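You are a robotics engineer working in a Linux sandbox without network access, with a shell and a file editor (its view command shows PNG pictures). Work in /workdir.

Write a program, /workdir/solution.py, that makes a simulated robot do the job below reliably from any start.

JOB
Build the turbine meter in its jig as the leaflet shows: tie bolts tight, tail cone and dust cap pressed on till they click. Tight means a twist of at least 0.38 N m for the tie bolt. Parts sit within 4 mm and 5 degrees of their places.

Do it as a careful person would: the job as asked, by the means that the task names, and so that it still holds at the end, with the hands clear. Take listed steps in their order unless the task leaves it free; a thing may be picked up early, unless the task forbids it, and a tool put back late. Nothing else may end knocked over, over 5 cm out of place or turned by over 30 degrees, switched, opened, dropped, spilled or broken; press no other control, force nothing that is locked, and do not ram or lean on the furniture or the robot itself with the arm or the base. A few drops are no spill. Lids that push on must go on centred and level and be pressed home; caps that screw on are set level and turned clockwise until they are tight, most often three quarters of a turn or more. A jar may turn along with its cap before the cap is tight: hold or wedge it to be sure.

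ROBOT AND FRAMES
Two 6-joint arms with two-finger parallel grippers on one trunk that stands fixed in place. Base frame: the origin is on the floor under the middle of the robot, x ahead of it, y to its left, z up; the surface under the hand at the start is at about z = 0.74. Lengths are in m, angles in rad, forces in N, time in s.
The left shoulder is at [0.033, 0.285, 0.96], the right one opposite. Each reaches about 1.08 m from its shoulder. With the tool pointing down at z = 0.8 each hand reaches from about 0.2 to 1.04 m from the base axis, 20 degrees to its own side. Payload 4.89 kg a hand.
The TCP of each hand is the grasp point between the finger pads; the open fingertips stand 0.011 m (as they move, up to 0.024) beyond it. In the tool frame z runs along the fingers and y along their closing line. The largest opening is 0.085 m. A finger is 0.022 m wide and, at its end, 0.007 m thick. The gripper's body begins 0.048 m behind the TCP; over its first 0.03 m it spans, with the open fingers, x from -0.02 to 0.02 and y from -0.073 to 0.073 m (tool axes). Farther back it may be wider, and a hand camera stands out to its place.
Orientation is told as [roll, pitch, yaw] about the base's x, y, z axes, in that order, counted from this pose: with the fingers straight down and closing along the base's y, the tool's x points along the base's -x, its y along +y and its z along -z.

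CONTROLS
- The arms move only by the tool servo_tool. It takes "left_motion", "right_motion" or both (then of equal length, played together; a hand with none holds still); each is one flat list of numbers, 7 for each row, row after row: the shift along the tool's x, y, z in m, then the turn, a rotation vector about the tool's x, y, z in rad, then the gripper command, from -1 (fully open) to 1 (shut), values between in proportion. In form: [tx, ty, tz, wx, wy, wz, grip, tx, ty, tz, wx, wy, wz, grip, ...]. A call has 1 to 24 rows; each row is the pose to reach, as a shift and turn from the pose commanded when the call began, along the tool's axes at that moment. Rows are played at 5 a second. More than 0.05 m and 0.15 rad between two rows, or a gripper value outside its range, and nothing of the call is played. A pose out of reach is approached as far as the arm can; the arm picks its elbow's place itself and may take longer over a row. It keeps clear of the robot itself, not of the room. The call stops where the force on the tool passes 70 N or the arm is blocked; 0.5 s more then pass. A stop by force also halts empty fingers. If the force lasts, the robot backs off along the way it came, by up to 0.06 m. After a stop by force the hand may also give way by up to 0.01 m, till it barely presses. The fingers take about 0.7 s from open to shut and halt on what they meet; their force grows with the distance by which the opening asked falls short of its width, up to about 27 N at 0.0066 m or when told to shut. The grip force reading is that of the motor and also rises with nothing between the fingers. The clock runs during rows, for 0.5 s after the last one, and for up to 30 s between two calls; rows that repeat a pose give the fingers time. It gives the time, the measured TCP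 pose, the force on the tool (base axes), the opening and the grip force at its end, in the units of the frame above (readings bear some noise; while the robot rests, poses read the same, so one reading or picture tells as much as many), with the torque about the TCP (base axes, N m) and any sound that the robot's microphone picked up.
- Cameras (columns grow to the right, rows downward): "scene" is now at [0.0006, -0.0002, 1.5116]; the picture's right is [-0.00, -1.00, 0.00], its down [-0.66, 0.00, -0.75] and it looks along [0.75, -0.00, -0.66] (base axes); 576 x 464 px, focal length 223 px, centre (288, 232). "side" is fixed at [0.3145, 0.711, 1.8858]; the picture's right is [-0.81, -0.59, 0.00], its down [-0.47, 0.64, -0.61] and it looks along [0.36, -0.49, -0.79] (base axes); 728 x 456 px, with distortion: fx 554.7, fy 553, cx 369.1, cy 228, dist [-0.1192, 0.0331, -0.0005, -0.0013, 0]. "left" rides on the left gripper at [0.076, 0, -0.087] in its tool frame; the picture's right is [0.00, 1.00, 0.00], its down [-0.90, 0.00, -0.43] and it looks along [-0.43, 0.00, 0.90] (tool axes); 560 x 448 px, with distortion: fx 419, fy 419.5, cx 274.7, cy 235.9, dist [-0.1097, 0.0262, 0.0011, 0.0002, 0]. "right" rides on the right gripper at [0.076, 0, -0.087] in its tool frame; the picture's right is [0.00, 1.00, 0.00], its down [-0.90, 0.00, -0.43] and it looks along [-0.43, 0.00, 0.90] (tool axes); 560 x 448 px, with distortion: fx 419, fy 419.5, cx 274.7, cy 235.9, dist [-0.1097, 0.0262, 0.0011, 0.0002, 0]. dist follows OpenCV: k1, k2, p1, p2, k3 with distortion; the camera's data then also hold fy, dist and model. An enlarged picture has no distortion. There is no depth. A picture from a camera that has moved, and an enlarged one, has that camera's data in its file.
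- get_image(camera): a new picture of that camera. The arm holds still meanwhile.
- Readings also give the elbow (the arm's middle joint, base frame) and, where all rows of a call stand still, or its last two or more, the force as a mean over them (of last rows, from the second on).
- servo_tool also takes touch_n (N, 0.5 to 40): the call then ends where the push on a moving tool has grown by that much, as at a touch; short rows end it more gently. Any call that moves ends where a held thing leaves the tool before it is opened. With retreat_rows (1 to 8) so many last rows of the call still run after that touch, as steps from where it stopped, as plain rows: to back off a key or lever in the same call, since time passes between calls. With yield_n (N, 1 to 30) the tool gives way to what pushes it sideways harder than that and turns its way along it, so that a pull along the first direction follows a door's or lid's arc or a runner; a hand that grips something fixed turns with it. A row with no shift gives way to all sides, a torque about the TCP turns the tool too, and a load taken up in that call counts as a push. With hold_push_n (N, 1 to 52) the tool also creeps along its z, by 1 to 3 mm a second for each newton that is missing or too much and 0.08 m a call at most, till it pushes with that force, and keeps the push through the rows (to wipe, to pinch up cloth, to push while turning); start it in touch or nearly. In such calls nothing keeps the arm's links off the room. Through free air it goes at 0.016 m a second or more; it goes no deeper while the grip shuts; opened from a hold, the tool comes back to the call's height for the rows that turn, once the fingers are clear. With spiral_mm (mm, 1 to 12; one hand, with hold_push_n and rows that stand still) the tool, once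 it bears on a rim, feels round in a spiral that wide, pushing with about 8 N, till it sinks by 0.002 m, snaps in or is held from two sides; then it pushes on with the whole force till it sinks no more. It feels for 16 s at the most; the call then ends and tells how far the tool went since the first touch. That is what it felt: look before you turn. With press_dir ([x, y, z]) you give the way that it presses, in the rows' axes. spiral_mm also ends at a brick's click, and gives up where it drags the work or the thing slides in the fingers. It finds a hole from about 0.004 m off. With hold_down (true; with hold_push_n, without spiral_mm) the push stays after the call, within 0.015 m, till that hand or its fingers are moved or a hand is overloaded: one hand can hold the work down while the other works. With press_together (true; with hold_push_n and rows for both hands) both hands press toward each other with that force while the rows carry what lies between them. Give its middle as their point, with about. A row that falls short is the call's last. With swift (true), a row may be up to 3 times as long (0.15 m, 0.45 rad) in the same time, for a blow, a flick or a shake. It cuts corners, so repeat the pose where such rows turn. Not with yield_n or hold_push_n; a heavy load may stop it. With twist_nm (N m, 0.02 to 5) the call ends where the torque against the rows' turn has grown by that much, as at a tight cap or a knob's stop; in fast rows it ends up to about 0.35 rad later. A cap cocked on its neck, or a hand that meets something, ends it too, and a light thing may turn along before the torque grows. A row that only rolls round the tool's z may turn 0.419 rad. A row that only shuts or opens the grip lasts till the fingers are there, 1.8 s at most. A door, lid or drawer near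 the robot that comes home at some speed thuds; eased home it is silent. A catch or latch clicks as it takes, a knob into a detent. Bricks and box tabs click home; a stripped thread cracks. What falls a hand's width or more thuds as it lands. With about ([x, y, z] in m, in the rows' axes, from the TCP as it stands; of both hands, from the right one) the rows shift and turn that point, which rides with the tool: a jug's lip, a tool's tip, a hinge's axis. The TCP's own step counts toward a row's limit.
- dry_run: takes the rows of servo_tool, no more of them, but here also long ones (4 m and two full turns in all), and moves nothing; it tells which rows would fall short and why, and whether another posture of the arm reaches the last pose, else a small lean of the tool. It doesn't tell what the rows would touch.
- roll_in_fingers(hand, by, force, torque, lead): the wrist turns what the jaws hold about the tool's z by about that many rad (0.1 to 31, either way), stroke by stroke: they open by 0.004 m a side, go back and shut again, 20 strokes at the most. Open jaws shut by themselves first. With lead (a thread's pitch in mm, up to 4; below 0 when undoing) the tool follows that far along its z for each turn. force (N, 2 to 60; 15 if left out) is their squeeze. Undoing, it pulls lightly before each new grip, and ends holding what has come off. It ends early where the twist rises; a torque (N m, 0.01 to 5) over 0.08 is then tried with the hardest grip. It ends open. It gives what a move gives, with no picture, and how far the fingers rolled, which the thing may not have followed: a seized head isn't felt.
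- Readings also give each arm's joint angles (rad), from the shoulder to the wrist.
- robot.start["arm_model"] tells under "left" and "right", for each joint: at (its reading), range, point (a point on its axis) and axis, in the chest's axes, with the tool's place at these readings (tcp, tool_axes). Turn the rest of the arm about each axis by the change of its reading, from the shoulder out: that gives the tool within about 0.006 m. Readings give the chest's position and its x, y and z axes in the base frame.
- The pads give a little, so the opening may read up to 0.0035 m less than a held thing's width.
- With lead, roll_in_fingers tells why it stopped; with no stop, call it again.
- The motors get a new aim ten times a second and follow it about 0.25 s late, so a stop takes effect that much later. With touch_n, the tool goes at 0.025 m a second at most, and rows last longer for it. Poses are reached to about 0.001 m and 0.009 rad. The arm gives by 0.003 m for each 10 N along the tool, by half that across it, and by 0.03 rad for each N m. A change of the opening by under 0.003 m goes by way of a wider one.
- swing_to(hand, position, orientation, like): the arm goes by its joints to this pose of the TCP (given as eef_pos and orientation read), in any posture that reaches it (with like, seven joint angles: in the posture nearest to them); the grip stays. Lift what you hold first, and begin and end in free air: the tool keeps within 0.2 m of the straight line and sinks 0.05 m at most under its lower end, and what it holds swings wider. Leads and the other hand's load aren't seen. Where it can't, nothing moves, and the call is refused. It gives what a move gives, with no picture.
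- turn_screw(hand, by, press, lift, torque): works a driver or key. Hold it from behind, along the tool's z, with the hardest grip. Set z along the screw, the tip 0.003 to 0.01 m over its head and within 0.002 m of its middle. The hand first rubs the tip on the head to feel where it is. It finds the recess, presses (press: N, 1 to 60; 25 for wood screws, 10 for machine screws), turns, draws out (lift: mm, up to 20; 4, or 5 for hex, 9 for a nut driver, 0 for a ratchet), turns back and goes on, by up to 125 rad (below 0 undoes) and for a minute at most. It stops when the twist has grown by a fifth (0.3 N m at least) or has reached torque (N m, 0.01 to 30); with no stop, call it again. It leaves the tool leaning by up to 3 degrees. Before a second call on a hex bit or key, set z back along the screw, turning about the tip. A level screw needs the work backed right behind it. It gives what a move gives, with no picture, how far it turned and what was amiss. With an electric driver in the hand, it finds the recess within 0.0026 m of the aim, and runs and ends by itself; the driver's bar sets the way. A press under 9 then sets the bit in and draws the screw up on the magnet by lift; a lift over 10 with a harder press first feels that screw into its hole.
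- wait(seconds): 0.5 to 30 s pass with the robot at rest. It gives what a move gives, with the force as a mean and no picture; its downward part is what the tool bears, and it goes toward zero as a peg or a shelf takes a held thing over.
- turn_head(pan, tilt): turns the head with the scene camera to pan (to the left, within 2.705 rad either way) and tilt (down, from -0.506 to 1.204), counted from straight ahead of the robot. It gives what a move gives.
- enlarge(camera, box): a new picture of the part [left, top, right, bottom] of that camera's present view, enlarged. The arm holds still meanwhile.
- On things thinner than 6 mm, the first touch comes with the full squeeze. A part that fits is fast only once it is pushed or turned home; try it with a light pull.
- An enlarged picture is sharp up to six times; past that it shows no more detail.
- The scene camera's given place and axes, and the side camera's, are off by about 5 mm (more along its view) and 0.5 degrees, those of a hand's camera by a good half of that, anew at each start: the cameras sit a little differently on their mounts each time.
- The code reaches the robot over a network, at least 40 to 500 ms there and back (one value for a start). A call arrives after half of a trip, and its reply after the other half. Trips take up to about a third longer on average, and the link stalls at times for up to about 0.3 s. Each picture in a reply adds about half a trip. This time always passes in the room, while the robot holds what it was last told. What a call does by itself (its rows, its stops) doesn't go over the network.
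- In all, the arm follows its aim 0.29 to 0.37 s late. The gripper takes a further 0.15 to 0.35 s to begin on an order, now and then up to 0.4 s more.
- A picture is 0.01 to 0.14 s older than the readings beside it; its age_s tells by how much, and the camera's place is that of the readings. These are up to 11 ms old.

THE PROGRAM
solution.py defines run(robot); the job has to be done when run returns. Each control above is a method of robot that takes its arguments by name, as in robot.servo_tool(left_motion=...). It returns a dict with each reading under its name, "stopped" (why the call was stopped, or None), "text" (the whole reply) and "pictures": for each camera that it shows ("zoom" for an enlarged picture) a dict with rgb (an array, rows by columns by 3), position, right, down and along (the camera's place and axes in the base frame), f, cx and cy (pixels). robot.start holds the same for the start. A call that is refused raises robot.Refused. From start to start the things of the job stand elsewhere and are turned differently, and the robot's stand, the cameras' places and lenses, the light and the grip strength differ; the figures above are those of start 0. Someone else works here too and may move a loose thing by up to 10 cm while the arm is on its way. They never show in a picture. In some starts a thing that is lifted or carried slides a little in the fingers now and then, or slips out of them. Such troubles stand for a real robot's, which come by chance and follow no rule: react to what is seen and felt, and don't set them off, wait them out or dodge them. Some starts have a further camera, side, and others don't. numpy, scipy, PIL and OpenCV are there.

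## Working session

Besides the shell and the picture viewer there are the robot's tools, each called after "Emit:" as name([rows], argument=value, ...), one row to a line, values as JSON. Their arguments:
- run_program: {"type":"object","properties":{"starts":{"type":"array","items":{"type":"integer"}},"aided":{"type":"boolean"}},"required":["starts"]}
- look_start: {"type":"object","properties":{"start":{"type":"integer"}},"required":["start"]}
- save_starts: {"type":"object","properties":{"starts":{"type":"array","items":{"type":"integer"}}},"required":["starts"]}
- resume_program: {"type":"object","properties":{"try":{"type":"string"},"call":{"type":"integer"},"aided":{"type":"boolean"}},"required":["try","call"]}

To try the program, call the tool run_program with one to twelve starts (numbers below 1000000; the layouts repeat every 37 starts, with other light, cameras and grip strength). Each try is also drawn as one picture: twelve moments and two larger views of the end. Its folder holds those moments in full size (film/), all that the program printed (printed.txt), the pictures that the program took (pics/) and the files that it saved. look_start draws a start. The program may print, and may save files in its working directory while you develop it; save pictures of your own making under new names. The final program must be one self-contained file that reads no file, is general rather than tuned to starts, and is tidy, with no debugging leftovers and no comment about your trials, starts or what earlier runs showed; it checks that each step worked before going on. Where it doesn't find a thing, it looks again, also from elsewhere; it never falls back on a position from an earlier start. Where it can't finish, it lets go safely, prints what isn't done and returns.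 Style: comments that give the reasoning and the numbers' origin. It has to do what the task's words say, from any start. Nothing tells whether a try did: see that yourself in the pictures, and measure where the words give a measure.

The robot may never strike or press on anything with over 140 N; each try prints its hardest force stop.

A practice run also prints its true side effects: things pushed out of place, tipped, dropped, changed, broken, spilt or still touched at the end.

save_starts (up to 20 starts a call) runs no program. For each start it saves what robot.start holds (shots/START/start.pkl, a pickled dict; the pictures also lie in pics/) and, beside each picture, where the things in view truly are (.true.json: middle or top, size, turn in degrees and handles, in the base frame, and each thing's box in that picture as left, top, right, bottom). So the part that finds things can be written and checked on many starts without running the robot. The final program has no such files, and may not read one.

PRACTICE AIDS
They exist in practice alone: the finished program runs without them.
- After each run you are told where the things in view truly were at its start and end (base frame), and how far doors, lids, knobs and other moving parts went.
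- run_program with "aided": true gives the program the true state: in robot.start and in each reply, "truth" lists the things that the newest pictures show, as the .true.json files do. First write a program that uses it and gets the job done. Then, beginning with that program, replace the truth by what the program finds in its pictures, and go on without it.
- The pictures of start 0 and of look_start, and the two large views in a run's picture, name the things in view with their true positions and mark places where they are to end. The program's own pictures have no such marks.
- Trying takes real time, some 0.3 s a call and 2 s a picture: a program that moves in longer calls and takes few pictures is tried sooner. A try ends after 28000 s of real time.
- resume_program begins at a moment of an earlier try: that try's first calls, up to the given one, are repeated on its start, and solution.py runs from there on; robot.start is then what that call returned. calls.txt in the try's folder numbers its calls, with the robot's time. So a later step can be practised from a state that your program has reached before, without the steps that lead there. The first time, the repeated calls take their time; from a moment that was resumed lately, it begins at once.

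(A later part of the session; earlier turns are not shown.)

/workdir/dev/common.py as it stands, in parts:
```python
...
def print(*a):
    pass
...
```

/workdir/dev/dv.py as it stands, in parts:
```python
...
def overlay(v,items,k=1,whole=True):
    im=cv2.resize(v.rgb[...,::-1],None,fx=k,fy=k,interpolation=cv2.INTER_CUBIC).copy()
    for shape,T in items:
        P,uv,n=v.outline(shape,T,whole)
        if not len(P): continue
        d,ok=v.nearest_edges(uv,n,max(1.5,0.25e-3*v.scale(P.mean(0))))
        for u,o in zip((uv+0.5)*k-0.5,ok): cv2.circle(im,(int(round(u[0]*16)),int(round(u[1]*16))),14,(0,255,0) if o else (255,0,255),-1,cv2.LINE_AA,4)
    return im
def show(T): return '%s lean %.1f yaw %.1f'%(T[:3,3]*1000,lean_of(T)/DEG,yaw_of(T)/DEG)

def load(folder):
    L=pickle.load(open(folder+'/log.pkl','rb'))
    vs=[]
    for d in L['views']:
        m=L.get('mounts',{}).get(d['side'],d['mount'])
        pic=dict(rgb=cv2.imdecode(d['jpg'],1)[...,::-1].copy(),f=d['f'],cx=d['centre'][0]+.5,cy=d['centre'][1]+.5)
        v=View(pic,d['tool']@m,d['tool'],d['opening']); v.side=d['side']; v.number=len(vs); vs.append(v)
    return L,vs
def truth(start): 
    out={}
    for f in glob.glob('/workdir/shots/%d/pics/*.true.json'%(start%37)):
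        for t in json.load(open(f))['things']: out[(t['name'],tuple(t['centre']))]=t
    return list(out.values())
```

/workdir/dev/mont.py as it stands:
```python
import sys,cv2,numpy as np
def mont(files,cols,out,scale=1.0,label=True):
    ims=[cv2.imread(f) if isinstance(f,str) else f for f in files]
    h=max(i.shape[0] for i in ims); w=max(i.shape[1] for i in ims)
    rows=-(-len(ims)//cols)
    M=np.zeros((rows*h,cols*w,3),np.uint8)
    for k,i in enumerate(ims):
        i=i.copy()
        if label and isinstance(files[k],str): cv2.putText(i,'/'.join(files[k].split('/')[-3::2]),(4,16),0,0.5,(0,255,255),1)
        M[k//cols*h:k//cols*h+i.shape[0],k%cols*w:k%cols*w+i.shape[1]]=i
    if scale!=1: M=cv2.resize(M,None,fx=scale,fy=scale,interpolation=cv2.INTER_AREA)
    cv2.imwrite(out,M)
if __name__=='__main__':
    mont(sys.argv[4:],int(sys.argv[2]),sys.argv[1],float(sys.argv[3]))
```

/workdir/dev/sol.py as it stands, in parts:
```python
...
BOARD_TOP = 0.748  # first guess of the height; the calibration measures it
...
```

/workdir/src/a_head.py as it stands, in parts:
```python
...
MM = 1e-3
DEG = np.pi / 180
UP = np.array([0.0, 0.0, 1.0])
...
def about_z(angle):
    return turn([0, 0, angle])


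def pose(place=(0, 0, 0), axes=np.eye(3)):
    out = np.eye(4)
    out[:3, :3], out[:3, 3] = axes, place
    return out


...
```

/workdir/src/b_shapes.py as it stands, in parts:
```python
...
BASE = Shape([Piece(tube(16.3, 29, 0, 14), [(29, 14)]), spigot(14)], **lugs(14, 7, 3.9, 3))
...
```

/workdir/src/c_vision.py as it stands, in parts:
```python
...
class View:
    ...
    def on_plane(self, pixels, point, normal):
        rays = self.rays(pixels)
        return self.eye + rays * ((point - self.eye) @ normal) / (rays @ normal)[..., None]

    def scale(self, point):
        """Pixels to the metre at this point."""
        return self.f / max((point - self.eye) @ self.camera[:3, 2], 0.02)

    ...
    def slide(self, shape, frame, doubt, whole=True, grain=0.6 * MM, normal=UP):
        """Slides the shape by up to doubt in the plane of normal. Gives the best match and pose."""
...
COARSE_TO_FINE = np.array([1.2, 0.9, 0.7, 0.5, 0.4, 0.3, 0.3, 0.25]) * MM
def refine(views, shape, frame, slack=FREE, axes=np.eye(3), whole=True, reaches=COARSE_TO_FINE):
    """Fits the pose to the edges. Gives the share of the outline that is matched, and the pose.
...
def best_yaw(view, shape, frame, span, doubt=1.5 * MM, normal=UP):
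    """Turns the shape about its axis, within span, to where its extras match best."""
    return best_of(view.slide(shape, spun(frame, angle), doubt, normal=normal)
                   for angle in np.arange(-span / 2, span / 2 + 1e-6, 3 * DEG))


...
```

```bash
cd /workdir; cat src/g_hands.py
```

```text
# --------------------------------------------------------------------------
# Picking and placing
# --------------------------------------------------------------------------

# Where to aim after each miss: twice as measured, then round that by what the pictures may err.
PROBES = np.array([(0, 0, 0), (0, 0, 0), (1, 0, 0), (-1, 0, 0), (0, 1, 0), (0, -1, 0)]) * 0.7 * MM


class Hands(Planner):
    @property
    def clicks(self):
        return sum(arm.clicks for arm in self.arms)

    def approach(self, part, goal, stances):
        """Plans a grasp and hovers before it, till a look from there bears the plan out."""
        for _ in range(4):
            grasp, before = self.plan(part, goal, stances), part.frame
            if grasp is None:
                raise Awkward(f"no grasp suits the {part.name}")
            note("plan", part.name, grasp.arm.side, grasp.opening / MM, grasp.arm.posture(part.frame @ grasp.hold), part.frame @ grasp.hold, grasp.seat @ grasp.hold)
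            hover = part.frame @ shifted(grasp.hold, way_to(part, grasp.hold) * HOVER)
            self.travel(grasp.arm, hover, grasp.opening)
            if not self.locate(grasp.arm, part):
                raise Trouble(f"the {part.name} is not where it was seen")
            if apart(before, part.frame) < 3 * MM and angle_between(before, part.frame) < 4 * DEG:
                return grasp
        part.frame = None
        raise Trouble(f"the looks at the {part.name} don't agree")

    def pick(self, part, goal, stances=None):
        """Grips the part and lifts it. Gives the Grasp as it came out."""
        part.haunts = [part.frame] * part.propped
        grasp = self.approach(part, goal, stances)
        arm, hold, way, frame = grasp.arm, grasp.hold, way_to(part, grasp.hold), part.frame
        part.frame, part.propped, part.haunts = None, False, [frame]

        def back(distance):
            return frame @ shifted(hold, way * distance)

        # The pause just short of the part takes out the arm's play. Should the part have been
        # moved meanwhile, the fingers stop on it at 5 N.
        tips = (0, 0, tip_reach(part.width))
        stopped = arm.steer(back(part.zone[1] - part.tips + 6 * MM), tips, step=0.005, touch_n=5)
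        for _ in range(3):
            stopped = stopped or arm.steer(back(0), tips, step=0.003, touch_n=5)
            miss = np.linalg.norm(carry(arm.tool, tips) - carry(back(0), tips))
            if miss < 1.2 * MM:
                break
        note("down", (inverse(frame) @ arm.tool - hold)[:3, 3] / MM, arm.reply["stopped"])
        if miss > 2.5 * MM:
            part.bumps.append(arm.tool)
        else:
            # Fingers that don't stand right on the board would ride up over a key that lies there.
            if part.shape is KEY and headroom(inverse(self.board) @ arm.tool, part.width) < 2 * MM:
                arm.move(shifted(arm.aim, -UP * 5 * MM), step=0.7 * MM, touch_n=2)
            arm.grip(0)
        note("grip", arm.opening / MM, arm.force, arm.read("grasp_force"))
        if not arm.holds(part.width):
            arm.grip(grasp.opening)
            arm.move(back(HOVER))
            raise Trouble(f"the fingers didn't get the {part.name}")
        hold = inverse(frame) @ arm.tool
        centring = (part.shape.middle - hold[:3, 3]) @ hold[:3, 1]  # done by the closing fingers
        arm.move(shifted(arm.aim, UP * HOVER), step=0.01)
        self.mind(arm, part)
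        return grasp._replace(hold=hold @ pose((0, centring, 0)))

    def mind(self, arm, part):
        if not arm.holds(part.width) or "left the tool" in (arm.reply["stopped"] or ""):
            raise Trouble(f"the {part.name} slipped out of the fingers")

    def measure_hold(self, arm, part, hold, mark):
        """How the part sits in the fingers now; None if the pictures don't tell."""
        shape = part.shape
        middle = part.middle(arm.tool @ inverse(hold))
        view = arm.look(middle, 2 * shape.span + shape.height * (1 + hold[2, 2] / 2) + 0.02)
        guess = view.tool @ inverse(hold)
        if shape in RODS:
            side = self.side_view(arm, middle, 0.135, mark)
            match, frame = fit_held_rod(self.marked(view, mark, 2 * MM), side, part, guess)
            if shape is KEY and match < MATCHED:
                # Taken by its corners, it may roll onto its flats. Which way doesn't show, so
                # only its axis is taken from such a fit.
                merit, rolled = fit_held_rod(view, side, part, spun(guess, 30 * DEG))
                if merit > MATCHED:
                    match, frame = merit, spun(rolled, -30 * DEG)
            note("hold2", part.name, view=side, shape=shape, fit=frame)
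        else:
            match, frame = fit_held(view, shape, guess)
        note("hold", part.name, match, view.tool[:3, :3].T @ (frame[:3, 3] - guess[:3, 3]) / MM, view.tool[:3, :3].T @ turn_vector(frame @ inverse(guess)) / DEG, view=view, shape=shape, fit=frame)
        return inverse(unspun(shape, frame, guess)) @ view.tool if match > PRESENT else None

    def bring(self, grasp, part, goal):
        """Carries the part to just over the goal, and measures it there. Gives the true Grasp."""
        arm, hold, _, seat = grasp
        height = goal.entry + ABOVE
        for _ in range(4):
            over, load = shifted(seat, rising(seat) * height) @ hold, carry(inverse(hold), part.shape.cloud)
            self.travel(arm, over, below=max(0.025, -(load @ np.c_[arm.aim[2, :3], over[2, :3]]).min()))
            part.haunts = [seat, part.haunts[-1]]
            self.mind(arm, part)
            true = self.measure_hold(arm, part, hold, goal.mark)
            if true is None:
                height += 15 * MM  # for another background
            elif np.linalg.norm((true - hold)[:3, 3]) < 5 * MM and angle_between(true, hold) < 3 * DEG:
                return grasp._replace(hold=true, seat=seat)
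            else:
                hold, seat = true, self.best_seat(arm, part, true, goal)[1]
                if seat is None:
                    break
        if goal.slack == ROUGH:
            return grasp  # the hold as it was taken will do
        raise Awkward(f"the {part.name} sits badly in the fingers")

    def aim(self, grasp, goal):
        """Steers the part's foot to 3 mm over where it enters, and to within 0.5 mm of the axis."""
        arm, hold, _, seat = grasp
        foot = inverse(hold)[:3, 3]
        for height in np.array([8, 3, 3, 3]) * MM:
            spot = shifted(seat, rising(seat) * (goal.entry + height))
            if arm.steer(spot @ hold, foot, step=0.004, touch_n=8):
                break
            error = carry(arm.tool, foot) - spot[:3, 3]
            if height < 5 * MM and np.hypot(*error[:2]) < 0.5 * MM:
                break
        note("aim", (carry(arm.tool, foot) - spot[:3, 3]) / MM, arm.reply["stopped"])

    def sink(self, grasp, part, goal, feel):
        """Lowers the part till it bears, and says whether it went home.

        feel: if it stays on a rim, it is to feel round for its way in.
        """
        arm, hold, _, seat = grasp
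        clicks = self.clicks

        def height():
            return (arm.tool @ inverse(hold) - seat)[2, 3]

        def push(depth, step, force):
            stopped = arm.move(shifted(seat, -rising(seat) * depth) @ hold, step=step, touch_n=force)
            note("push", force, (arm.tool @ inverse(hold) - seat)[:3, 3] / MM, arm.force, brief(arm.reply))
            self.mind(arm, part)
            return stopped

        # 2.5 mm too far makes about 4 N, as the arm gives.
        stopped = push(2.5 * MM, max(1.5 * MM, goal.entry / 40), 6)
        if part.shape is BOLT and goal.mark.shape is not SLEEVE:
            # It must come to rest on its thread; beside it, it would sink on by 7 mm.
            return (stopped or push(5.5 * MM, 1 * MM, 3)) and -4 * MM < height() < 5 * MM
        if part.shape is KEY and goal.slack == ROUGH:  # rolled, its short arm touches down first
            return height() < 2 * ROUGH
        if part.shape in RODS:  # well inside its sleeve, it may drop the rest of the way
            return height() < max(goal.drop + 1.5 * MM, goal.entry / 3)
        snaps = part.shape in SNAPS and goal.slack == EXACT
        for spiral in (False, True)[:1 + feel]:
            if spiral and height() > goal.drop + 1.5 * MM and self.clicks == clicks:
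                arm.press([arm.aim] * 2, 8, spiral_mm=3)
                note("spiral", height() / MM, arm.force, brief(arm.reply))
                self.mind(arm, part)
            for force in (20, 35) * snaps:
                if self.clicks == clicks and height() < 6 * MM:
                    push(force * 0.6 * MM, 1 * MM, force)
        return self.clicks > clicks if snaps else height() < goal.drop + 1.5 * MM

    def put(self, grasp, part, goal):
        """Puts the held part on the goal, and measures where it has come to rest."""
        # A rod would turn in the fingers if it felt round for its way in, so it gets more tries.
        pecks = 3 if part.shape in RODS else 1
        for attempt, aside in enumerate(np.tile(PROBES, (pecks, 1))):
            if attempt % pecks == 0:
                grasp = self.bring(grasp, part, goal)
            probe = grasp._replace(hold=shifted(grasp.hold, aside))
            arm, hold, _, seat = probe
            self.aim(probe, goal)
            self.mind(arm, part)
            if self.sink(probe, part, goal, feel=attempt > 0):
                break
            height = goal.entry + (8 * MM if (attempt + 1) % pecks else ABOVE)
            rise = height - (arm.tool @ inverse(hold) - seat)[2, 3]
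            arm.move(shifted(arm.aim, rising(seat) * rise), step=0.005)
        else:
            raise Awkward(f"the {part.name} doesn't go home")
        arm.move(shifted(arm.tool, UP * 0.5 * MM))
        arm.grip(part.width + 8 * MM)
        arm.move(shifted(arm.aim, self.way_off(seat, hold)), step=0.012)
        self.check(arm, part, seat, goal.slack)

    def check(self, arm, part, seat, slack):
        """Enters the part's pose if a picture shows it on the seat."""
        shape = part.shape
        view = self.close_view(arm, part, seat, 0.015)
        ray = unit(part.middle(seat) - view.eye)
        normal = UP if ray[2] < -0.5 else ray
        frame = view.slide(shape, seat, 0.7 * slack, grain=0.3 * MM, normal=normal)[1]
        # A rod's outline says little about its distance.
        match, free = refine([view], shape, frame, [(0.5 if shape in RODS else 2) * MM] * 3 + [0.1] * 3)
        note("check", part.name, match, (part.middle(free) - part.middle(seat)) / MM, np.linalg.norm(np.cross(free[:3, 2], seat[:3, 2])) / DEG, turn_vector(free @ inverse(seat))[2] / DEG, view=view, shape=shape, fit=free)
        if match > (PRESENT if shape in RODS else MATCHED) and part.sits([seat], slack, free):
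            # Knowing the height and the lean makes the place the more exact.
            part.frame = refine([view], shape, frame, (2 * MM, 2 * MM, *STANDING[2:]))[1]
            part.propped = True

    # ---- mishaps

    def deliver(self, part, seats, host, drop=0.0, slack=EXACT):
        """Gets the part onto one of the seats, wherever it is or falls on the way."""
        clicks, awkward = self.clicks, False
        for _ in range(12):
            try:
                self.empty_hands(part)
                self.find(part)
                if part.sits(seats, slack) and (part.shape not in SNAPS or self.clicks > clicks):
                    return
                goal = (self.spare_goal(part, seats[0]) if awkward
                        else self.goal(part, seats, host, drop, slack))
                awkward = False
                self.put(self.pick(part, goal), part, goal)
            except Trouble as trouble:
                print(trouble)
                note("TROUBLE", trouble)
                awkward = isinstance(trouble, Awkward) and part.frame is not None
        raise Stuck(f"the {part.name} doesn't get to its place")

    def spare_goal(self, part, seat):
        """A place on its way to seat where the part can be stood up or laid, to be taken afresh."""
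        def laying(way):
            return [(part.laid(way, spot, self.nearest(spot).heading(spot) + np.pi), [], ROUGH)
                    for spot in np.array(spots)[:, :3, 3]]

        spots = self.free_spots(part)
        if part.shape in RODS:
            places = [(turns(sleeve.frame), [sleeve], 6 * MM) for sleeve in self.sleeves
                      if all(apart(sleeve.frame, each.frame) > 5 * MM for each in self.things(*self.sleeves))]
        else:
            places = [(turns(spot), [], ROUGH) for spot in spots]
        if lean_of(part.frame) > 45 * DEG:
            places += laying(part.frame)
        elif lean_of(seat) > 45 * DEG:
            places = laying(seat) + places
        for seats, host, slack in places:
            goal = self.goal(part, seats, host, 5 * MM, slack)
            if self.plan(part, goal):
                return goal
        raise Stuck(f"the {part.name} lies where no hand can take it")

    def empty_hands(self, part):
        """Opens a shut hand, and first sets down what it still holds."""
        for arm in self.arms:
            if arm.asked == 0:
                arm.rest()
                if arm.opening > 2 * MM:
                    part.haunts = [self.set_down(arm, part)]
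                elif all(apart(arm.tool, pose(part.middle(each))) > 0.04 for each in part.haunts):
                    # The arm stopped as the part left it, so that may lie right below.
                    part.haunts = [pose((*arm.tool[:2, 3], self.board[2, 3]))]
                self.park(arm)
                arm.grip(OPEN)

    def set_down(self, arm, part):
        """Lowers the hand's load, just as it is held, onto a free spot. Gives that spot."""
        high = UP * (part.shape.height + 0.02)

        def room(spot):
            tool = pose(spot[:3, 3] + UP * 0.015, arm.aim[:3, :3])
            gap = passage(tool, UP * 0.15, arm.opening + 14 * MM, self.obstacles(spot[:3, 3], part))
            return gap > 3 * MM, arm.strain(tool, high) < np.inf, gap

        spot = max(self.free_spots(part, 30), key=room)
        over = pose(spot[:3, 3] + high, arm.aim[:3, :3])
        self.travel(arm, over, below=part.shape.height)
        arm.move(shifted(over, -UP * headroom(inverse(self.board) @ over, arm.opening)),
                 step=0.003, touch_n=4)
        arm.grip(arm.opening + 14 * MM)
        arm.move(shifted(arm.aim, UP * HOVER), step=0.012)
        return spot
```

```bash
cd /workdir; cat src/h_key.py src/i_job.py
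```

```text
# --------------------------------------------------------------------------
# The hex key. An upright hand doesn't reach over the far bolt, so the key is
# held at a slant, by its bend, and the hand circles the bolt's axis.
# --------------------------------------------------------------------------

SLANT = 30 * DEG
FLAT = 60 * DEG
BACKLASH = 6 * DEG  # a 6 mm key turns this far either way in a 6.3 mm socket
SOCKET = 4.7 * MM  # its depth
PRESS = 4  # N; enough to follow the bolt down, too little to push the key through the fingers
TIGHT = 0.42  # N m; the 0.38 asked for, and twice the noise of the reading
PULL = 0.48  # N m; what is aimed at. A grip of 23 N gives way at about 0.5


class Drive:
    """A hand with the key over a bolt. head: the top of that bolt. angle: the key's yaw."""

    def __init__(self, arm, hold):
        self.arm, self.hold = arm, hold
        self.head, self.angle = None, 0.0

    def at(self, angle, height):
        """The tool's pose with the key's tip this high over the head."""
        return spun(shifted(self.head, UP * height), angle) @ self.hold

    @property
    def tip(self):
        return (self.arm.tool @ inverse(self.hold) - self.head)[:3, 3]

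    @property
    def twist(self):
        """The torque with which the bolt resists being turned clockwise."""
        lever = (self.arm.tool - self.head)[:3, 3]
        return (self.arm.read("moment") + np.cross(lever, self.arm.force))[2]

    def circle(self, end, height, step):
        angles = np.linspace(self.angle, end, 2 + int(abs(end - self.angle) / step))
        return [self.at(angle, height) for angle in angles[1:]]

    def swing(self, end):
        """Draws the key up, and circles to end."""
        arm, path = self.arm, self.circle(end, ABOVE, 0.14)
        if self.tip[2] < ABOVE / 2:
            arm.aim, rise = arm.tool, UP * (ABOVE - self.tip[2])
            path = [shifted(arm.aim, rise * share) for share in (0.15, 0.5, 1)] + path
        else:
            path = arm.line(arm.aim, self.at(self.angle, ABOVE), 0.02, 0.1) + path
        stopped = arm.play(path + path[-1:])
        if stopped:
            raise Trouble(f"the key was stopped over the bolt: {stopped.split(';')[0]}")
        self.angle = end

    def touch(self):
        """Steers the tip to just over the head, and lowers it from there till it bears."""
        arm, tip = self.arm, inverse(self.hold)[:3, 3]
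        for height in np.array([5, 1.5, 1.5, 1.5]) * MM:
            if arm.steer(self.at(self.angle, height), tip, step=0.004, touch_n=PRESS):
                return
            if height < 2 * MM and np.hypot(*self.tip[:2]) < 0.3 * MM:
                break
        arm.steer(self.at(self.angle, -6 * MM), tip, step=0.7 * MM, touch_n=3)

    def run(self, end, step):
        """Turns on to end, pressing, so that the key drops in once its flats meet the socket's.

        Says whether the twist rose before that.
        """
        while self.angle > end + 2 * DEG:
            height = self.tip[2]
            self.arm.aim = self.at(self.angle, height)
            path = self.circle(max(end, self.angle - 22 * step), height, step)  # one call's worth
            stopped = self.arm.press(path, PRESS, twist_nm=0.15)
            self.angle += wrap(yaw_of(self.arm.tool @ inverse(self.hold)) - self.angle)
            if stopped:
                return True
        return False

    def pull_tight(self, end):
        """Goes on in small steps. Gives the highest twist that was read at rest."""
        arm, height = self.arm, self.tip[2] - 1 * MM
        most = 0.0
        # Too much twist would pry the fingers apart.
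        while most < PULL and self.angle > end and arm.opening < 10 * MM:
            self.angle -= 3 * DEG
            arm.play([self.at(self.angle, height)] * 3)
            note("pull", self.angle / DEG, self.twist, arm.opening / MM, arm.force, self.tip / MM)
            # With a force to the side, the twist might come from the hand's meeting something.
            most = max(most, self.twist * (np.hypot(*arm.force[:2]) < 8))
        return most

    def free(self):
        """Frees the key in the socket.

        Flats that were twisted together stay wedged, and would lift the meter out of its jig.
        So the key goes back to the middle of its play, and is tried with a short pull. The
        meter weighs 11 N, and begins to tip at a pull of 4.5 N on a bolt.
        """
        arm, depth = self.arm, self.tip[2]
        for _ in range(15):
            if self.twist > 0.06:
                self.angle += 2 * DEG
                arm.play([self.at(self.angle, depth)] * 3)
                note("ease", self.angle / DEG, self.twist, arm.opening / MM, arm.force)
        aside = arm.force * [1, 1, 0] * 0.4 * MM  # the tip gives this much for each newton
        step, rises = 4 * DEG, [0, 0, 1, 2]
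        for _ in range(12):
            self.angle += step
            arm.play([shifted(self.at(self.angle, depth + rise * MM), aside) for rise in rises + [3] * 3])
            note("free", self.angle / DEG, self.twist, arm.force, self.tip / MM)
            if arm.force[2] > -3:
                return
            step, rises = 2 * DEG * np.sign(self.twist if abs(self.twist) > 0.15 else step), []
        arm.grip(20 * MM)
        raise Stuck("the key sticks in a bolt")


class Tightening(Hands):
    def stroke(self, arm, hold, head):
        """The key's first and last angle in the longest stroke that the hand can make here.

        It is a number of flats and the backlash, so that the key meets the socket again.
        """
        cloud, step = self.obstacles(head[:3, 3]), 5 * DEG
        longest, start, first = 0.0, 0.0, None
        for angle in np.arange(0, -4 * np.pi, -step):
            tool = spun(head, angle) @ hold
            if arm.strain(tool, UP * ABOVE) < 1.2 and clearance(tool, 6 * MM, cloud) > 0.01:
                first = angle if first is None else first
                longest, start = max((longest, start), (first - angle, first))
            else:
                first = None
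        length = FLAT * int((longest - BACKLASH) / FLAT) + BACKLASH
        start -= (longest - length) / 2
        return start, start - length

    def gauge(self, drive, key, bolt, flange):
        """Measures the bolt's head, and the key's tip against it. Says whether both were seen."""
        arm, spot, shank = drive.arm, drive.head[:3, 3] + UP * ABOVE / 2, BOLT.height - BOLT_HEAD.height
        head, bolt.frame = pose(carry(bolt.frame, UP * shank)), None
        own, side = arm.look(spot, 0.055), self.side_view(arm, spot, 0.085, flange)
        own.screens = [flange]
        # The head sinks with each stroke, but the flange's hole keeps it from going aside.
        head = own.slide(BOLT_HEAD, head, 3 * MM, True, 0.2 * MM, unit(own.camera[:3, 2] * [1, 1, 0]))[1]
        head = refine([own, side], BOLT_HEAD, head, [1 * MM] * 3 + [1e-4] * 3,
                      reaches=np.r_[2 * MM, 1.5 * MM, COARSE_TO_FINE])[1]
        note("head", "bolt", (head - drive.head)[:3, 3] / MM + [0, 0, 8], inverse(self.board) @ head)
        seen = [rectify(view, BOLT_HEAD, head, 1 * MM) for view in (own, side)][0]
        if seen:
            drive.head = shifted(head, UP * BOLT_HEAD.height)
        bolt.frame = shifted(drive.head, -UP * BOLT.height)
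        guess = own.tool @ inverse(drive.hold)
        match, tip = find_tip([own, side], key, guess)
        note("tip2", "key", view=side, shape=RODS[KEY], fit=tip)
        note("tip", "key", match, (inverse(guess) @ tip)[:3, 3] / MM, view=own, shape=RODS[KEY], fit=tip)
        if match > 0.48:  # true finds rate 0.55 to 0.75
            drive.hold = inverse(tip) @ own.tool
        return seen and match > 0.48

    def parallax(self, drive, angle):
        """How differently the two hand cameras see the key's tip at this angle; 0.6 is plenty."""
        eyes = drive.at(angle, ABOVE) @ CAMERA_MOUNT, shifted(self.other(drive.arm).park, UP * 0.09)
        return min(np.linalg.norm(np.cross(*(unit((eye - drive.head)[:3, 3]) for eye in eyes))), 0.6)

    def screw_down(self, drive, key, bolt, flange, wanted):
        """Turns the bolt till it is tight. Gives False if the key must first be taken afresh.

        wanted: the hold in which the key's short arm lies between the pads.
        """
        arm, drive.head = drive.arm, pose(carry(bolt.frame, UP * BOLT.height))
        first, last = self.stroke(arm, drive.hold, drive.head)
        note("stroke", arm.side, first / DEG, (first - last) / DEG)
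        if first - last < FLAT:
            raise Stuck("no hand can swing the key over a bolt")
        stations = sorted(first - np.radians([0, 20, 40, 60]), key=lambda a: -self.parallax(drive, a))
        drive.angle, misses = stations[0], 0
        self.travel(arm, drive.at(drive.angle, ABOVE), below=0.1)
        for _ in range(60):  # the bolt has six turns to go, or 34 of the shortest strokes
            self.mind(arm, key)
            for station in stations[:3]:
                if drive.angle != station or drive.tip[2] < ABOVE / 2:
                    drive.swing(station)
                if self.gauge(drive, key, bolt, flange):
                    break
            else:
                return False
            note("grip is", (drive.hold - wanted)[:3, 3] / MM, angle_between(drive.hold, wanted) / DEG)
            if (np.linalg.norm((drive.hold - wanted)[:3, 3]) > 8 * MM
                    or angle_between(drive.hold, wanted) > 8 * DEG):
                return False
            key.haunts = [spun(shifted(drive.head, -UP * SOCKET), first)]
            # A stroke lowers the head by under 1 mm. The turning slows as it nears its lug.
            ending = (drive.head - flange.frame)[2, 3] < 12 * MM + BOLT_HEAD.height + 2 * MM
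            drive.head = shifted(drive.head, PROBES[misses % len(PROBES)])
            if drive.angle != first:
                drive.swing(first)
            drive.touch()
            note("set", drive.tip / MM)
            twist = drive.pull_tight(last) if drive.run(last, 0.08 if ending else 0.135) else 0.0
            note("run", "IN" if drive.tip[2] < -SOCKET / 2 else "out", ending, (first - drive.angle) / DEG, drive.tip / MM, arm.force, twist)
            misses += drive.tip[2] > -SOCKET / 2
            if drive.tip[2] < -1 * MM or twist:
                drive.free()
            if ending and twist > TIGHT:
                drive.swing(drive.angle)
                return True
        raise Stuck("a tie bolt doesn't get tight")

    def stand_key(self, arm, key, hold):
        """Stands the key in an empty sleeve, turned so that the arm can take it in this hold."""
        self.empty_hands(key)
        self.find(key)
        goals = []
        for sleeve in (self.sleeves[1], self.sleeves[0], self.sleeves[2]):
            cloud = self.obstacles(sleeve.frame[:3, 3], key, sleeve)
            seats = [seat for seat in turns(sleeve.frame) if arm.strain(seat @ hold, UP * HOVER) < 0.8
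                     and passage(seat @ hold, UP * HOVER, 0.02, cloud) > 6 * MM]
            goals += [self.goal(key, seats, [sleeve], 3 * MM, 6 * MM)] if seats else []
        if not goals:
            raise Stuck("the key can't be stood in a sleeve")
        goal = next((each for each in goals if key.sits(each.seats, each.slack) or self.plan(key, each)),
                    goals[0])
        self.deliver(key, goal.seats, [goal.mark], goal.drop, goal.slack)
        stood = min(goal.seats, key=lambda seat: angle_between(seat, key.frame))
        return goal._replace(seats=[stood], arms=[arm])

    def tighten(self, key, bolts, flange):
        """Tightens the bolts. The key ends in a sleeve again, or wherever it has fallen."""
        hold = shifted(key.grasp(np.pi, SLANT), UP * 4 * MM)
        heads = [pose(carry(bolt.frame, UP * BOLT.height)) for bolt in bolts]
        sleeve = self.sleeves[1].frame @ pose((0, 0, 0.15), TOOL_DOWN)
        # The arm whose shortest stroke is the longest, provided it gets at the sleeves.
        arm = max(self.workers, key=lambda each: (each.leaned(sleeve, most=SLANT) is not None,
                  min(np.subtract(*self.stroke(each, hold, head)) for head in heads),
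                  each is self.nearest(sleeve[:3, 3])))
        todo = list(bolts)
        for _ in range(12):
            try:
                goal = self.stand_key(arm, key, hold)
                grasp = self.pick(key, goal, [(0, hold)])
                drive = Drive(arm, grasp.hold)
                while todo and self.screw_down(drive, key, todo[0], flange, hold):
                    todo.pop(0)
                self.put(grasp._replace(hold=drive.hold), key, goal)
            except Trouble as trouble:
                print(trouble)
                note("TROUBLE", trouble)
            if not todo:
                return
        raise Stuck("the key doesn't stay in the hand")


# --------------------------------------------------------------------------
# The job
# --------------------------------------------------------------------------

# The leaflet's order, with the height of each part's foot over the board and how
# far it may drop onto its seat (mm).
STEPS = [("gasket", 14, 6), ("inlet spool", 18, 0), ("flow straightener", 28, 14),
         ("gasket", 48, 6), ("shaft carrier", 52, 0),
         ("bearing", 78, 0), ("rotor", 86, 0), ("bearing", 100, 0), ("tail cone", 108, 0),
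         ("gasket", 66, 6), ("clear housing", 70, 0), ("pick-up collar", 80, 0),
         ("gasket", 120, 6), ("outlet flange", 124, 0)]
CAP_STEP = "dust cap", 149, 0
BOLT_START = 13 * MM  # a bolt's foot, resting on the thread in the base
TUBES = BASE, SPOOL, CARRIER, HOUSING, FLANGE


class Job(Tightening):
    def part(self, name):
        """A loose part of this name; if there are several, one whose place is known."""
        return min((part for part in self.loose if part.name == name),
                   key=lambda part: part.frame is None)

    def fitted(self, *shapes):
        return [thing for thing in self.stack if thing.shape in shapes]

    def fit(self, part, frame, drop):
        self.deliver(part, turns(frame, part.shape.period), self.stack, drop)
        self.loose.remove(part)
        self.stack.append(part)

    def stack_up(self, name, height, drop):
        """Fits a part on the meter's axis."""
        part = self.part(name)
        place = (inverse(self.board) @ self.fitted(*TUBES)[-1].frame)[:2, 3]
        # The spigots leave about 1 mm of play, of which 0.4 mm keep the stack from wandering.
        if part.shape in TUBES:
            place -= unit(place) * min(np.linalg.norm(place), 0.4 * MM)
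        yaw = np.pi if part.shape is COLLAR else 0  # the leaflet shows its probe at the front
        self.fit(part, self.board @ pose((*place, height * MM), about_z(yaw)), drop * MM)

    def set_bolt(self, angle):
        """Sets a bolt through the flange's lug into the base's."""
        hole = carry(self.board, about_z(angle) @ [BOLT_CIRCLE, 0, BOLT_START])
        lugs = carry(self.fitted(FLANGE)[0].frame,
                     [about_z(each) @ [BOLT_CIRCLE, 0, 12 * MM] for each in LUG_ANGLES])
        lug = min(lugs, key=lambda each: np.linalg.norm(each - hole))
        self.fit(self.part("tie bolt"), pose(hole, swing(UP, unit(lug - hole))), 3 * MM)

    def tighten_bolts(self):
        self.tighten(self.part("hex key"), self.fitted(BOLT), self.fitted(FLANGE)[0])

    def put_key_back(self):
        self.deliver(self.part("hex key"), [self.board @ KEY_PLACE], self.rails, 2 * MM, ROUGH)

    def steps(self):
        """The whole job, as pairs of what is to be done and a function that does it."""
        def stacking(step):
            return f"fit the {step[0]}", functools.partial(self.stack_up, *step)

        return [("find the jig", self.find_jig), ("find the parts", self.survey),
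                *map(stacking, STEPS),
                *[("set a tie bolt", functools.partial(self.set_bolt, each)) for each in LUG_ANGLES],
                ("tighten the tie bolts", self.tighten_bolts), stacking(CAP_STEP),
                ("put the hex key back", self.put_key_back)]

    def withdraw(self):
        """Sets down whatever a hand still holds, and takes both hands clear."""
        lost = [part for part in self.loose if part.frame is None]
        if lost:
            self.empty_hands(max(lost, key=lambda part: part.shape.height))
        for arm in self.arms:
            self.park(arm)


def run(robot):
    job = Job(robot)
    todo = job.steps()
    try:
        while todo:
            todo[0][1]()
            todo.pop(0)
    except (Stuck, Trouble, robot.Refused) as reason:
        print(f"Stopped: {reason}. Not done: {'; '.join(what for what, _ in todo)}.")
    try:
        job.withdraw()
    except (Trouble, robot.Refused) as reason:
        print(f"The hands are not clear: {reason}.")
    if not todo:
        print("The turbine meter is built.")
```

```bash
cd /workdir; cp -r src dev/src_020; cat dev/jig1.py; cat dev/dv.py; cat dev/ev.py; cat runs/020_start37/notes.txt | head -20; ls runs/020_start37 runs/020_start21
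```

```text
from dv import *
for f in sorted(glob.glob('/workdir/runs/018_start*'))+sorted(glob.glob('/workdir/runs/017_start*')):
    L=pickle.load(open(f+'/log.pkl','rb')); d=L['views'][0]
    pic=dict(rgb=cv2.imdecode(d['jpg'],1)[...,::-1].copy(),f=d['f'],cx=d['centre'][0]+.5,cy=d['centre'][1]+.5)
    v=View(pic,d['tool']@CAMERA_MOUNT,d['tool'],d['opening'])
    j=json.load(open(f+'/pics/000_scene.json')); j['rgb']=cv2.imread(f+'/pics/000_scene.png')[...,::-1].copy()
    B=find_board(View(j))
    frame=v.slide(BASE,B,0.04,grain=1*MM)[1]; m0,fr=best_yaw(v,BASE,frame,18*DEG)
    m1,f1=refine([v],BASE,fr,STANDING); m2,f2=refine([v],BASE,fr,(0.02,0.02,0.01,0.02,0.02,0.5)); m3,f3=refine([v],BASE,fr)
    # a false place
    fl=[]
    for dx,dy in ((0.06,0.05),(-0.06,-0.06),(0.0,0.1)):
        fr=v.slide(BASE,shifted(B,[dx,dy,0]),0.02,grain=1*MM)[1]; fl.append(refine([v],BASE,best_yaw(v,BASE,fr,18*DEG)[1])[0])
    print(f[-11:],'board err',(B-L['board'])[:3,3]*1000,'slide %.2f standing %.2f half %.2f free %.2f'%(m0,m1,m2,m3),show(f3),np.array(fl),flush=True)
import sys,pickle,time,glob,json,os; sys.path.insert(0,'/workdir/dev')
import sol; from sol import *
from mont import mont
np.set_printoptions(suppress=True,precision=2,linewidth=170)
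def overlay(v,items,k=1,whole=True):
    im=cv2.resize(v.rgb[...,::-1],None,fx=k,fy=k,interpolation=cv2.INTER_CUBIC).copy()
    for shape,T in items:
        P,uv,n=v.outline(shape,T,whole)
        if not len(P): continue
        d,ok=v.nearest_edges(uv,n,max(1.5,0.25e-3*v.scale(P.mean(0))))
        for u,o in zip((uv+0.5)*k-0.5,ok): cv2.circle(im,(int(round(u[0]*16)),int(round(u[1]*16))),14,(0,255,0) if o else (255,0,255),-1,cv2.LINE_AA,4)
    return im
def show(T): return '%s lean %.1f yaw %.1f'%(T[:3,3]*1000,lean_of(T)/DEG,yaw_of(T)/DEG)

def load(folder):
    L=pickle.load(open(folder+'/log.pkl','rb'))
    vs=[]
    for d in L['views']:
        m=L.get('mounts',{}).get(d['side'],d['mount'])
        pic=dict(rgb=cv2.imdecode(d['jpg'],1)[...,::-1].copy(),f=d['f'],cx=d['centre'][0]+.5,cy=d['centre'][1]+.5)
        v=View(pic,d['tool']@m,d['tool'],d['opening']); v.side=d['side']; v.number=len(vs); vs.append(v)
    return L,vs
def truth(start): 
    out={}
    for f in glob.glob('/workdir/shots/%d/pics/*.true.json'%(start%37)):
        for t in json.load(open(f))['things']: out[(t['name'],tuple(t['centre']))]=t
    return list(out.values())
from dv import *
def events(folder,numbers,out='/workdir/pics/m.png',cols=3,scale=0.8):
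    L,vs=load(folder); ims=[]
    for n in numbers:
        v=vs[n]; e=[e for e in L['events'] if e['view']==n]
        if e:
            e=e[-1]; v.camera=e.get('camera',v.camera); v.hands=e.get('hands',v.hands); v.screens=[Thing(getattr(sol,s),f) for s,f in e['screens']]
            im=overlay(v,[(getattr(sol,e['shape']),e['fit'])]) if e['shape'] else v.rgb[...,::-1].copy(); cv2.putText(im,e['line'][:60],(2,14),0,.5,(0,255,255))
        else: im=v.rgb[...,::-1].copy()
        ims.append(im)
    mont(ims,min(cols,len(ims)),out,scale)
if __name__=='__main__': events('/workdir/runs/'+sys.argv[1],[int(x) for x in sys.argv[2:]])
    0 STEP find the jig
    9 jig 0.35
   22 jig 0.35
   36 jig 0.34
   50 jig 0.38
   56 FAILED the jig can't be found Traceback (most recent call last): |   File "solution.py", line 2448, in action |     note("STEP", what); step() |                         ~~~~^^ |   File "solution.py", line 1403, in find_jig |     raise Stuck("the jig can't be found") | <run_path>.Stuck: the jig can't be found | 
runs/020_start21:
calls.txt
film.png
log.pkl
notes.txt
printed.txt
solution.py

runs/020_start37:
calls.txt
film.png
log.pkl
notes.txt
printed.txt
solution.py
```

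```bash
cd /workdir/dev; export OMP_NUM_THREADS=1 OPENBLAS_NUM_THREADS=1; ls ../shots | tr '\n' ' '; cat > jig2.py <<'E'
from dv import *
L,vs=load('/workdir/runs/020_start37')
t=[x for x in truth(0) if 'base' in x['name'] or 'jig' in x['name']]
print(t)
ims=[]
for v in vs:
    c=v.on_plane(v.size/2,np.array([0,0,BOARD_TOP]),UP); print(c)
    B=pose(c,about_z(0))
    frame=v.slide(BASE,B,0.04,grain=1*MM)[1]; m0,fr=best_yaw(v,BASE,frame,18*DEG)
    m3,f3=refine([v],BASE,fr); m4,f4=refine([v],BASE,f3)
    m5,f5=refine([v],BASE,fr,reaches=np.r_[3*MM,2*MM,1.5*MM,COARSE_TO_FINE])
    print(m0,show(fr),m3,show(f3),m4,m5,show(f5),v.scale(c))
    ims+=[overlay(v,[(BASE,f3)],2)]
mont(ims[:2],2,'/workdir/pics/m.png',0.8)
E
python3 jig2.py
```

```text
0 1 10 11 12 13 14 15 16 17 18 19 2 20 21 22 23 3 4 5 6 7 8 9 []
[ 0.78 -0.04  0.75]
0.34829840968497355 [781.99 -41.03 748.  ] lean 0.0 yaw 0.0 0.37625 [782.83 -41.42 746.13] lean 0.9 yaw 0.5 0.5125 0.7281795511221946 [785.48 -44.51 739.25] lean 0.1 yaw -0.1 1951.7439367287996
[ 0.78 -0.04  0.75]
0.3589509423099347 [782.71 -40.89 748.  ] lean 0.0 yaw 0.0 0.44069912609238454 [783.91 -41.86 744.87] lean 1.3 yaw 0.3 0.7531172069825436 0.743142144638404 [785.89 -44.21 739.61] lean 0.2 yaw -0.1 1951.7784682718677
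[ 0.78 -0.04  0.75]
0.35508822920310557 [781.73 -41.15 748.  ] lean 0.0 yaw 0.0 0.3895131086142322 [783.4  -42.93 743.78] lean 2.3 yaw -0.7 0.52125 0.7397260273972602 [785.81 -44.25 739.65] lean 0.1 yaw -0.1 1951.716310181051
[ 0.78 -0.04  0.75]
0.3625349357946595 [782.27 -40.83 748.  ] lean 0.0 yaw 0.0 0.39775561097256856 [783.78 -41.92 744.67] lean 0.6 yaw 0.3 0.48816936488169366 0.7484433374844334 [785.65 -44.18 739.59] lean 0.2 yaw -0.1 1952.419585861842
```

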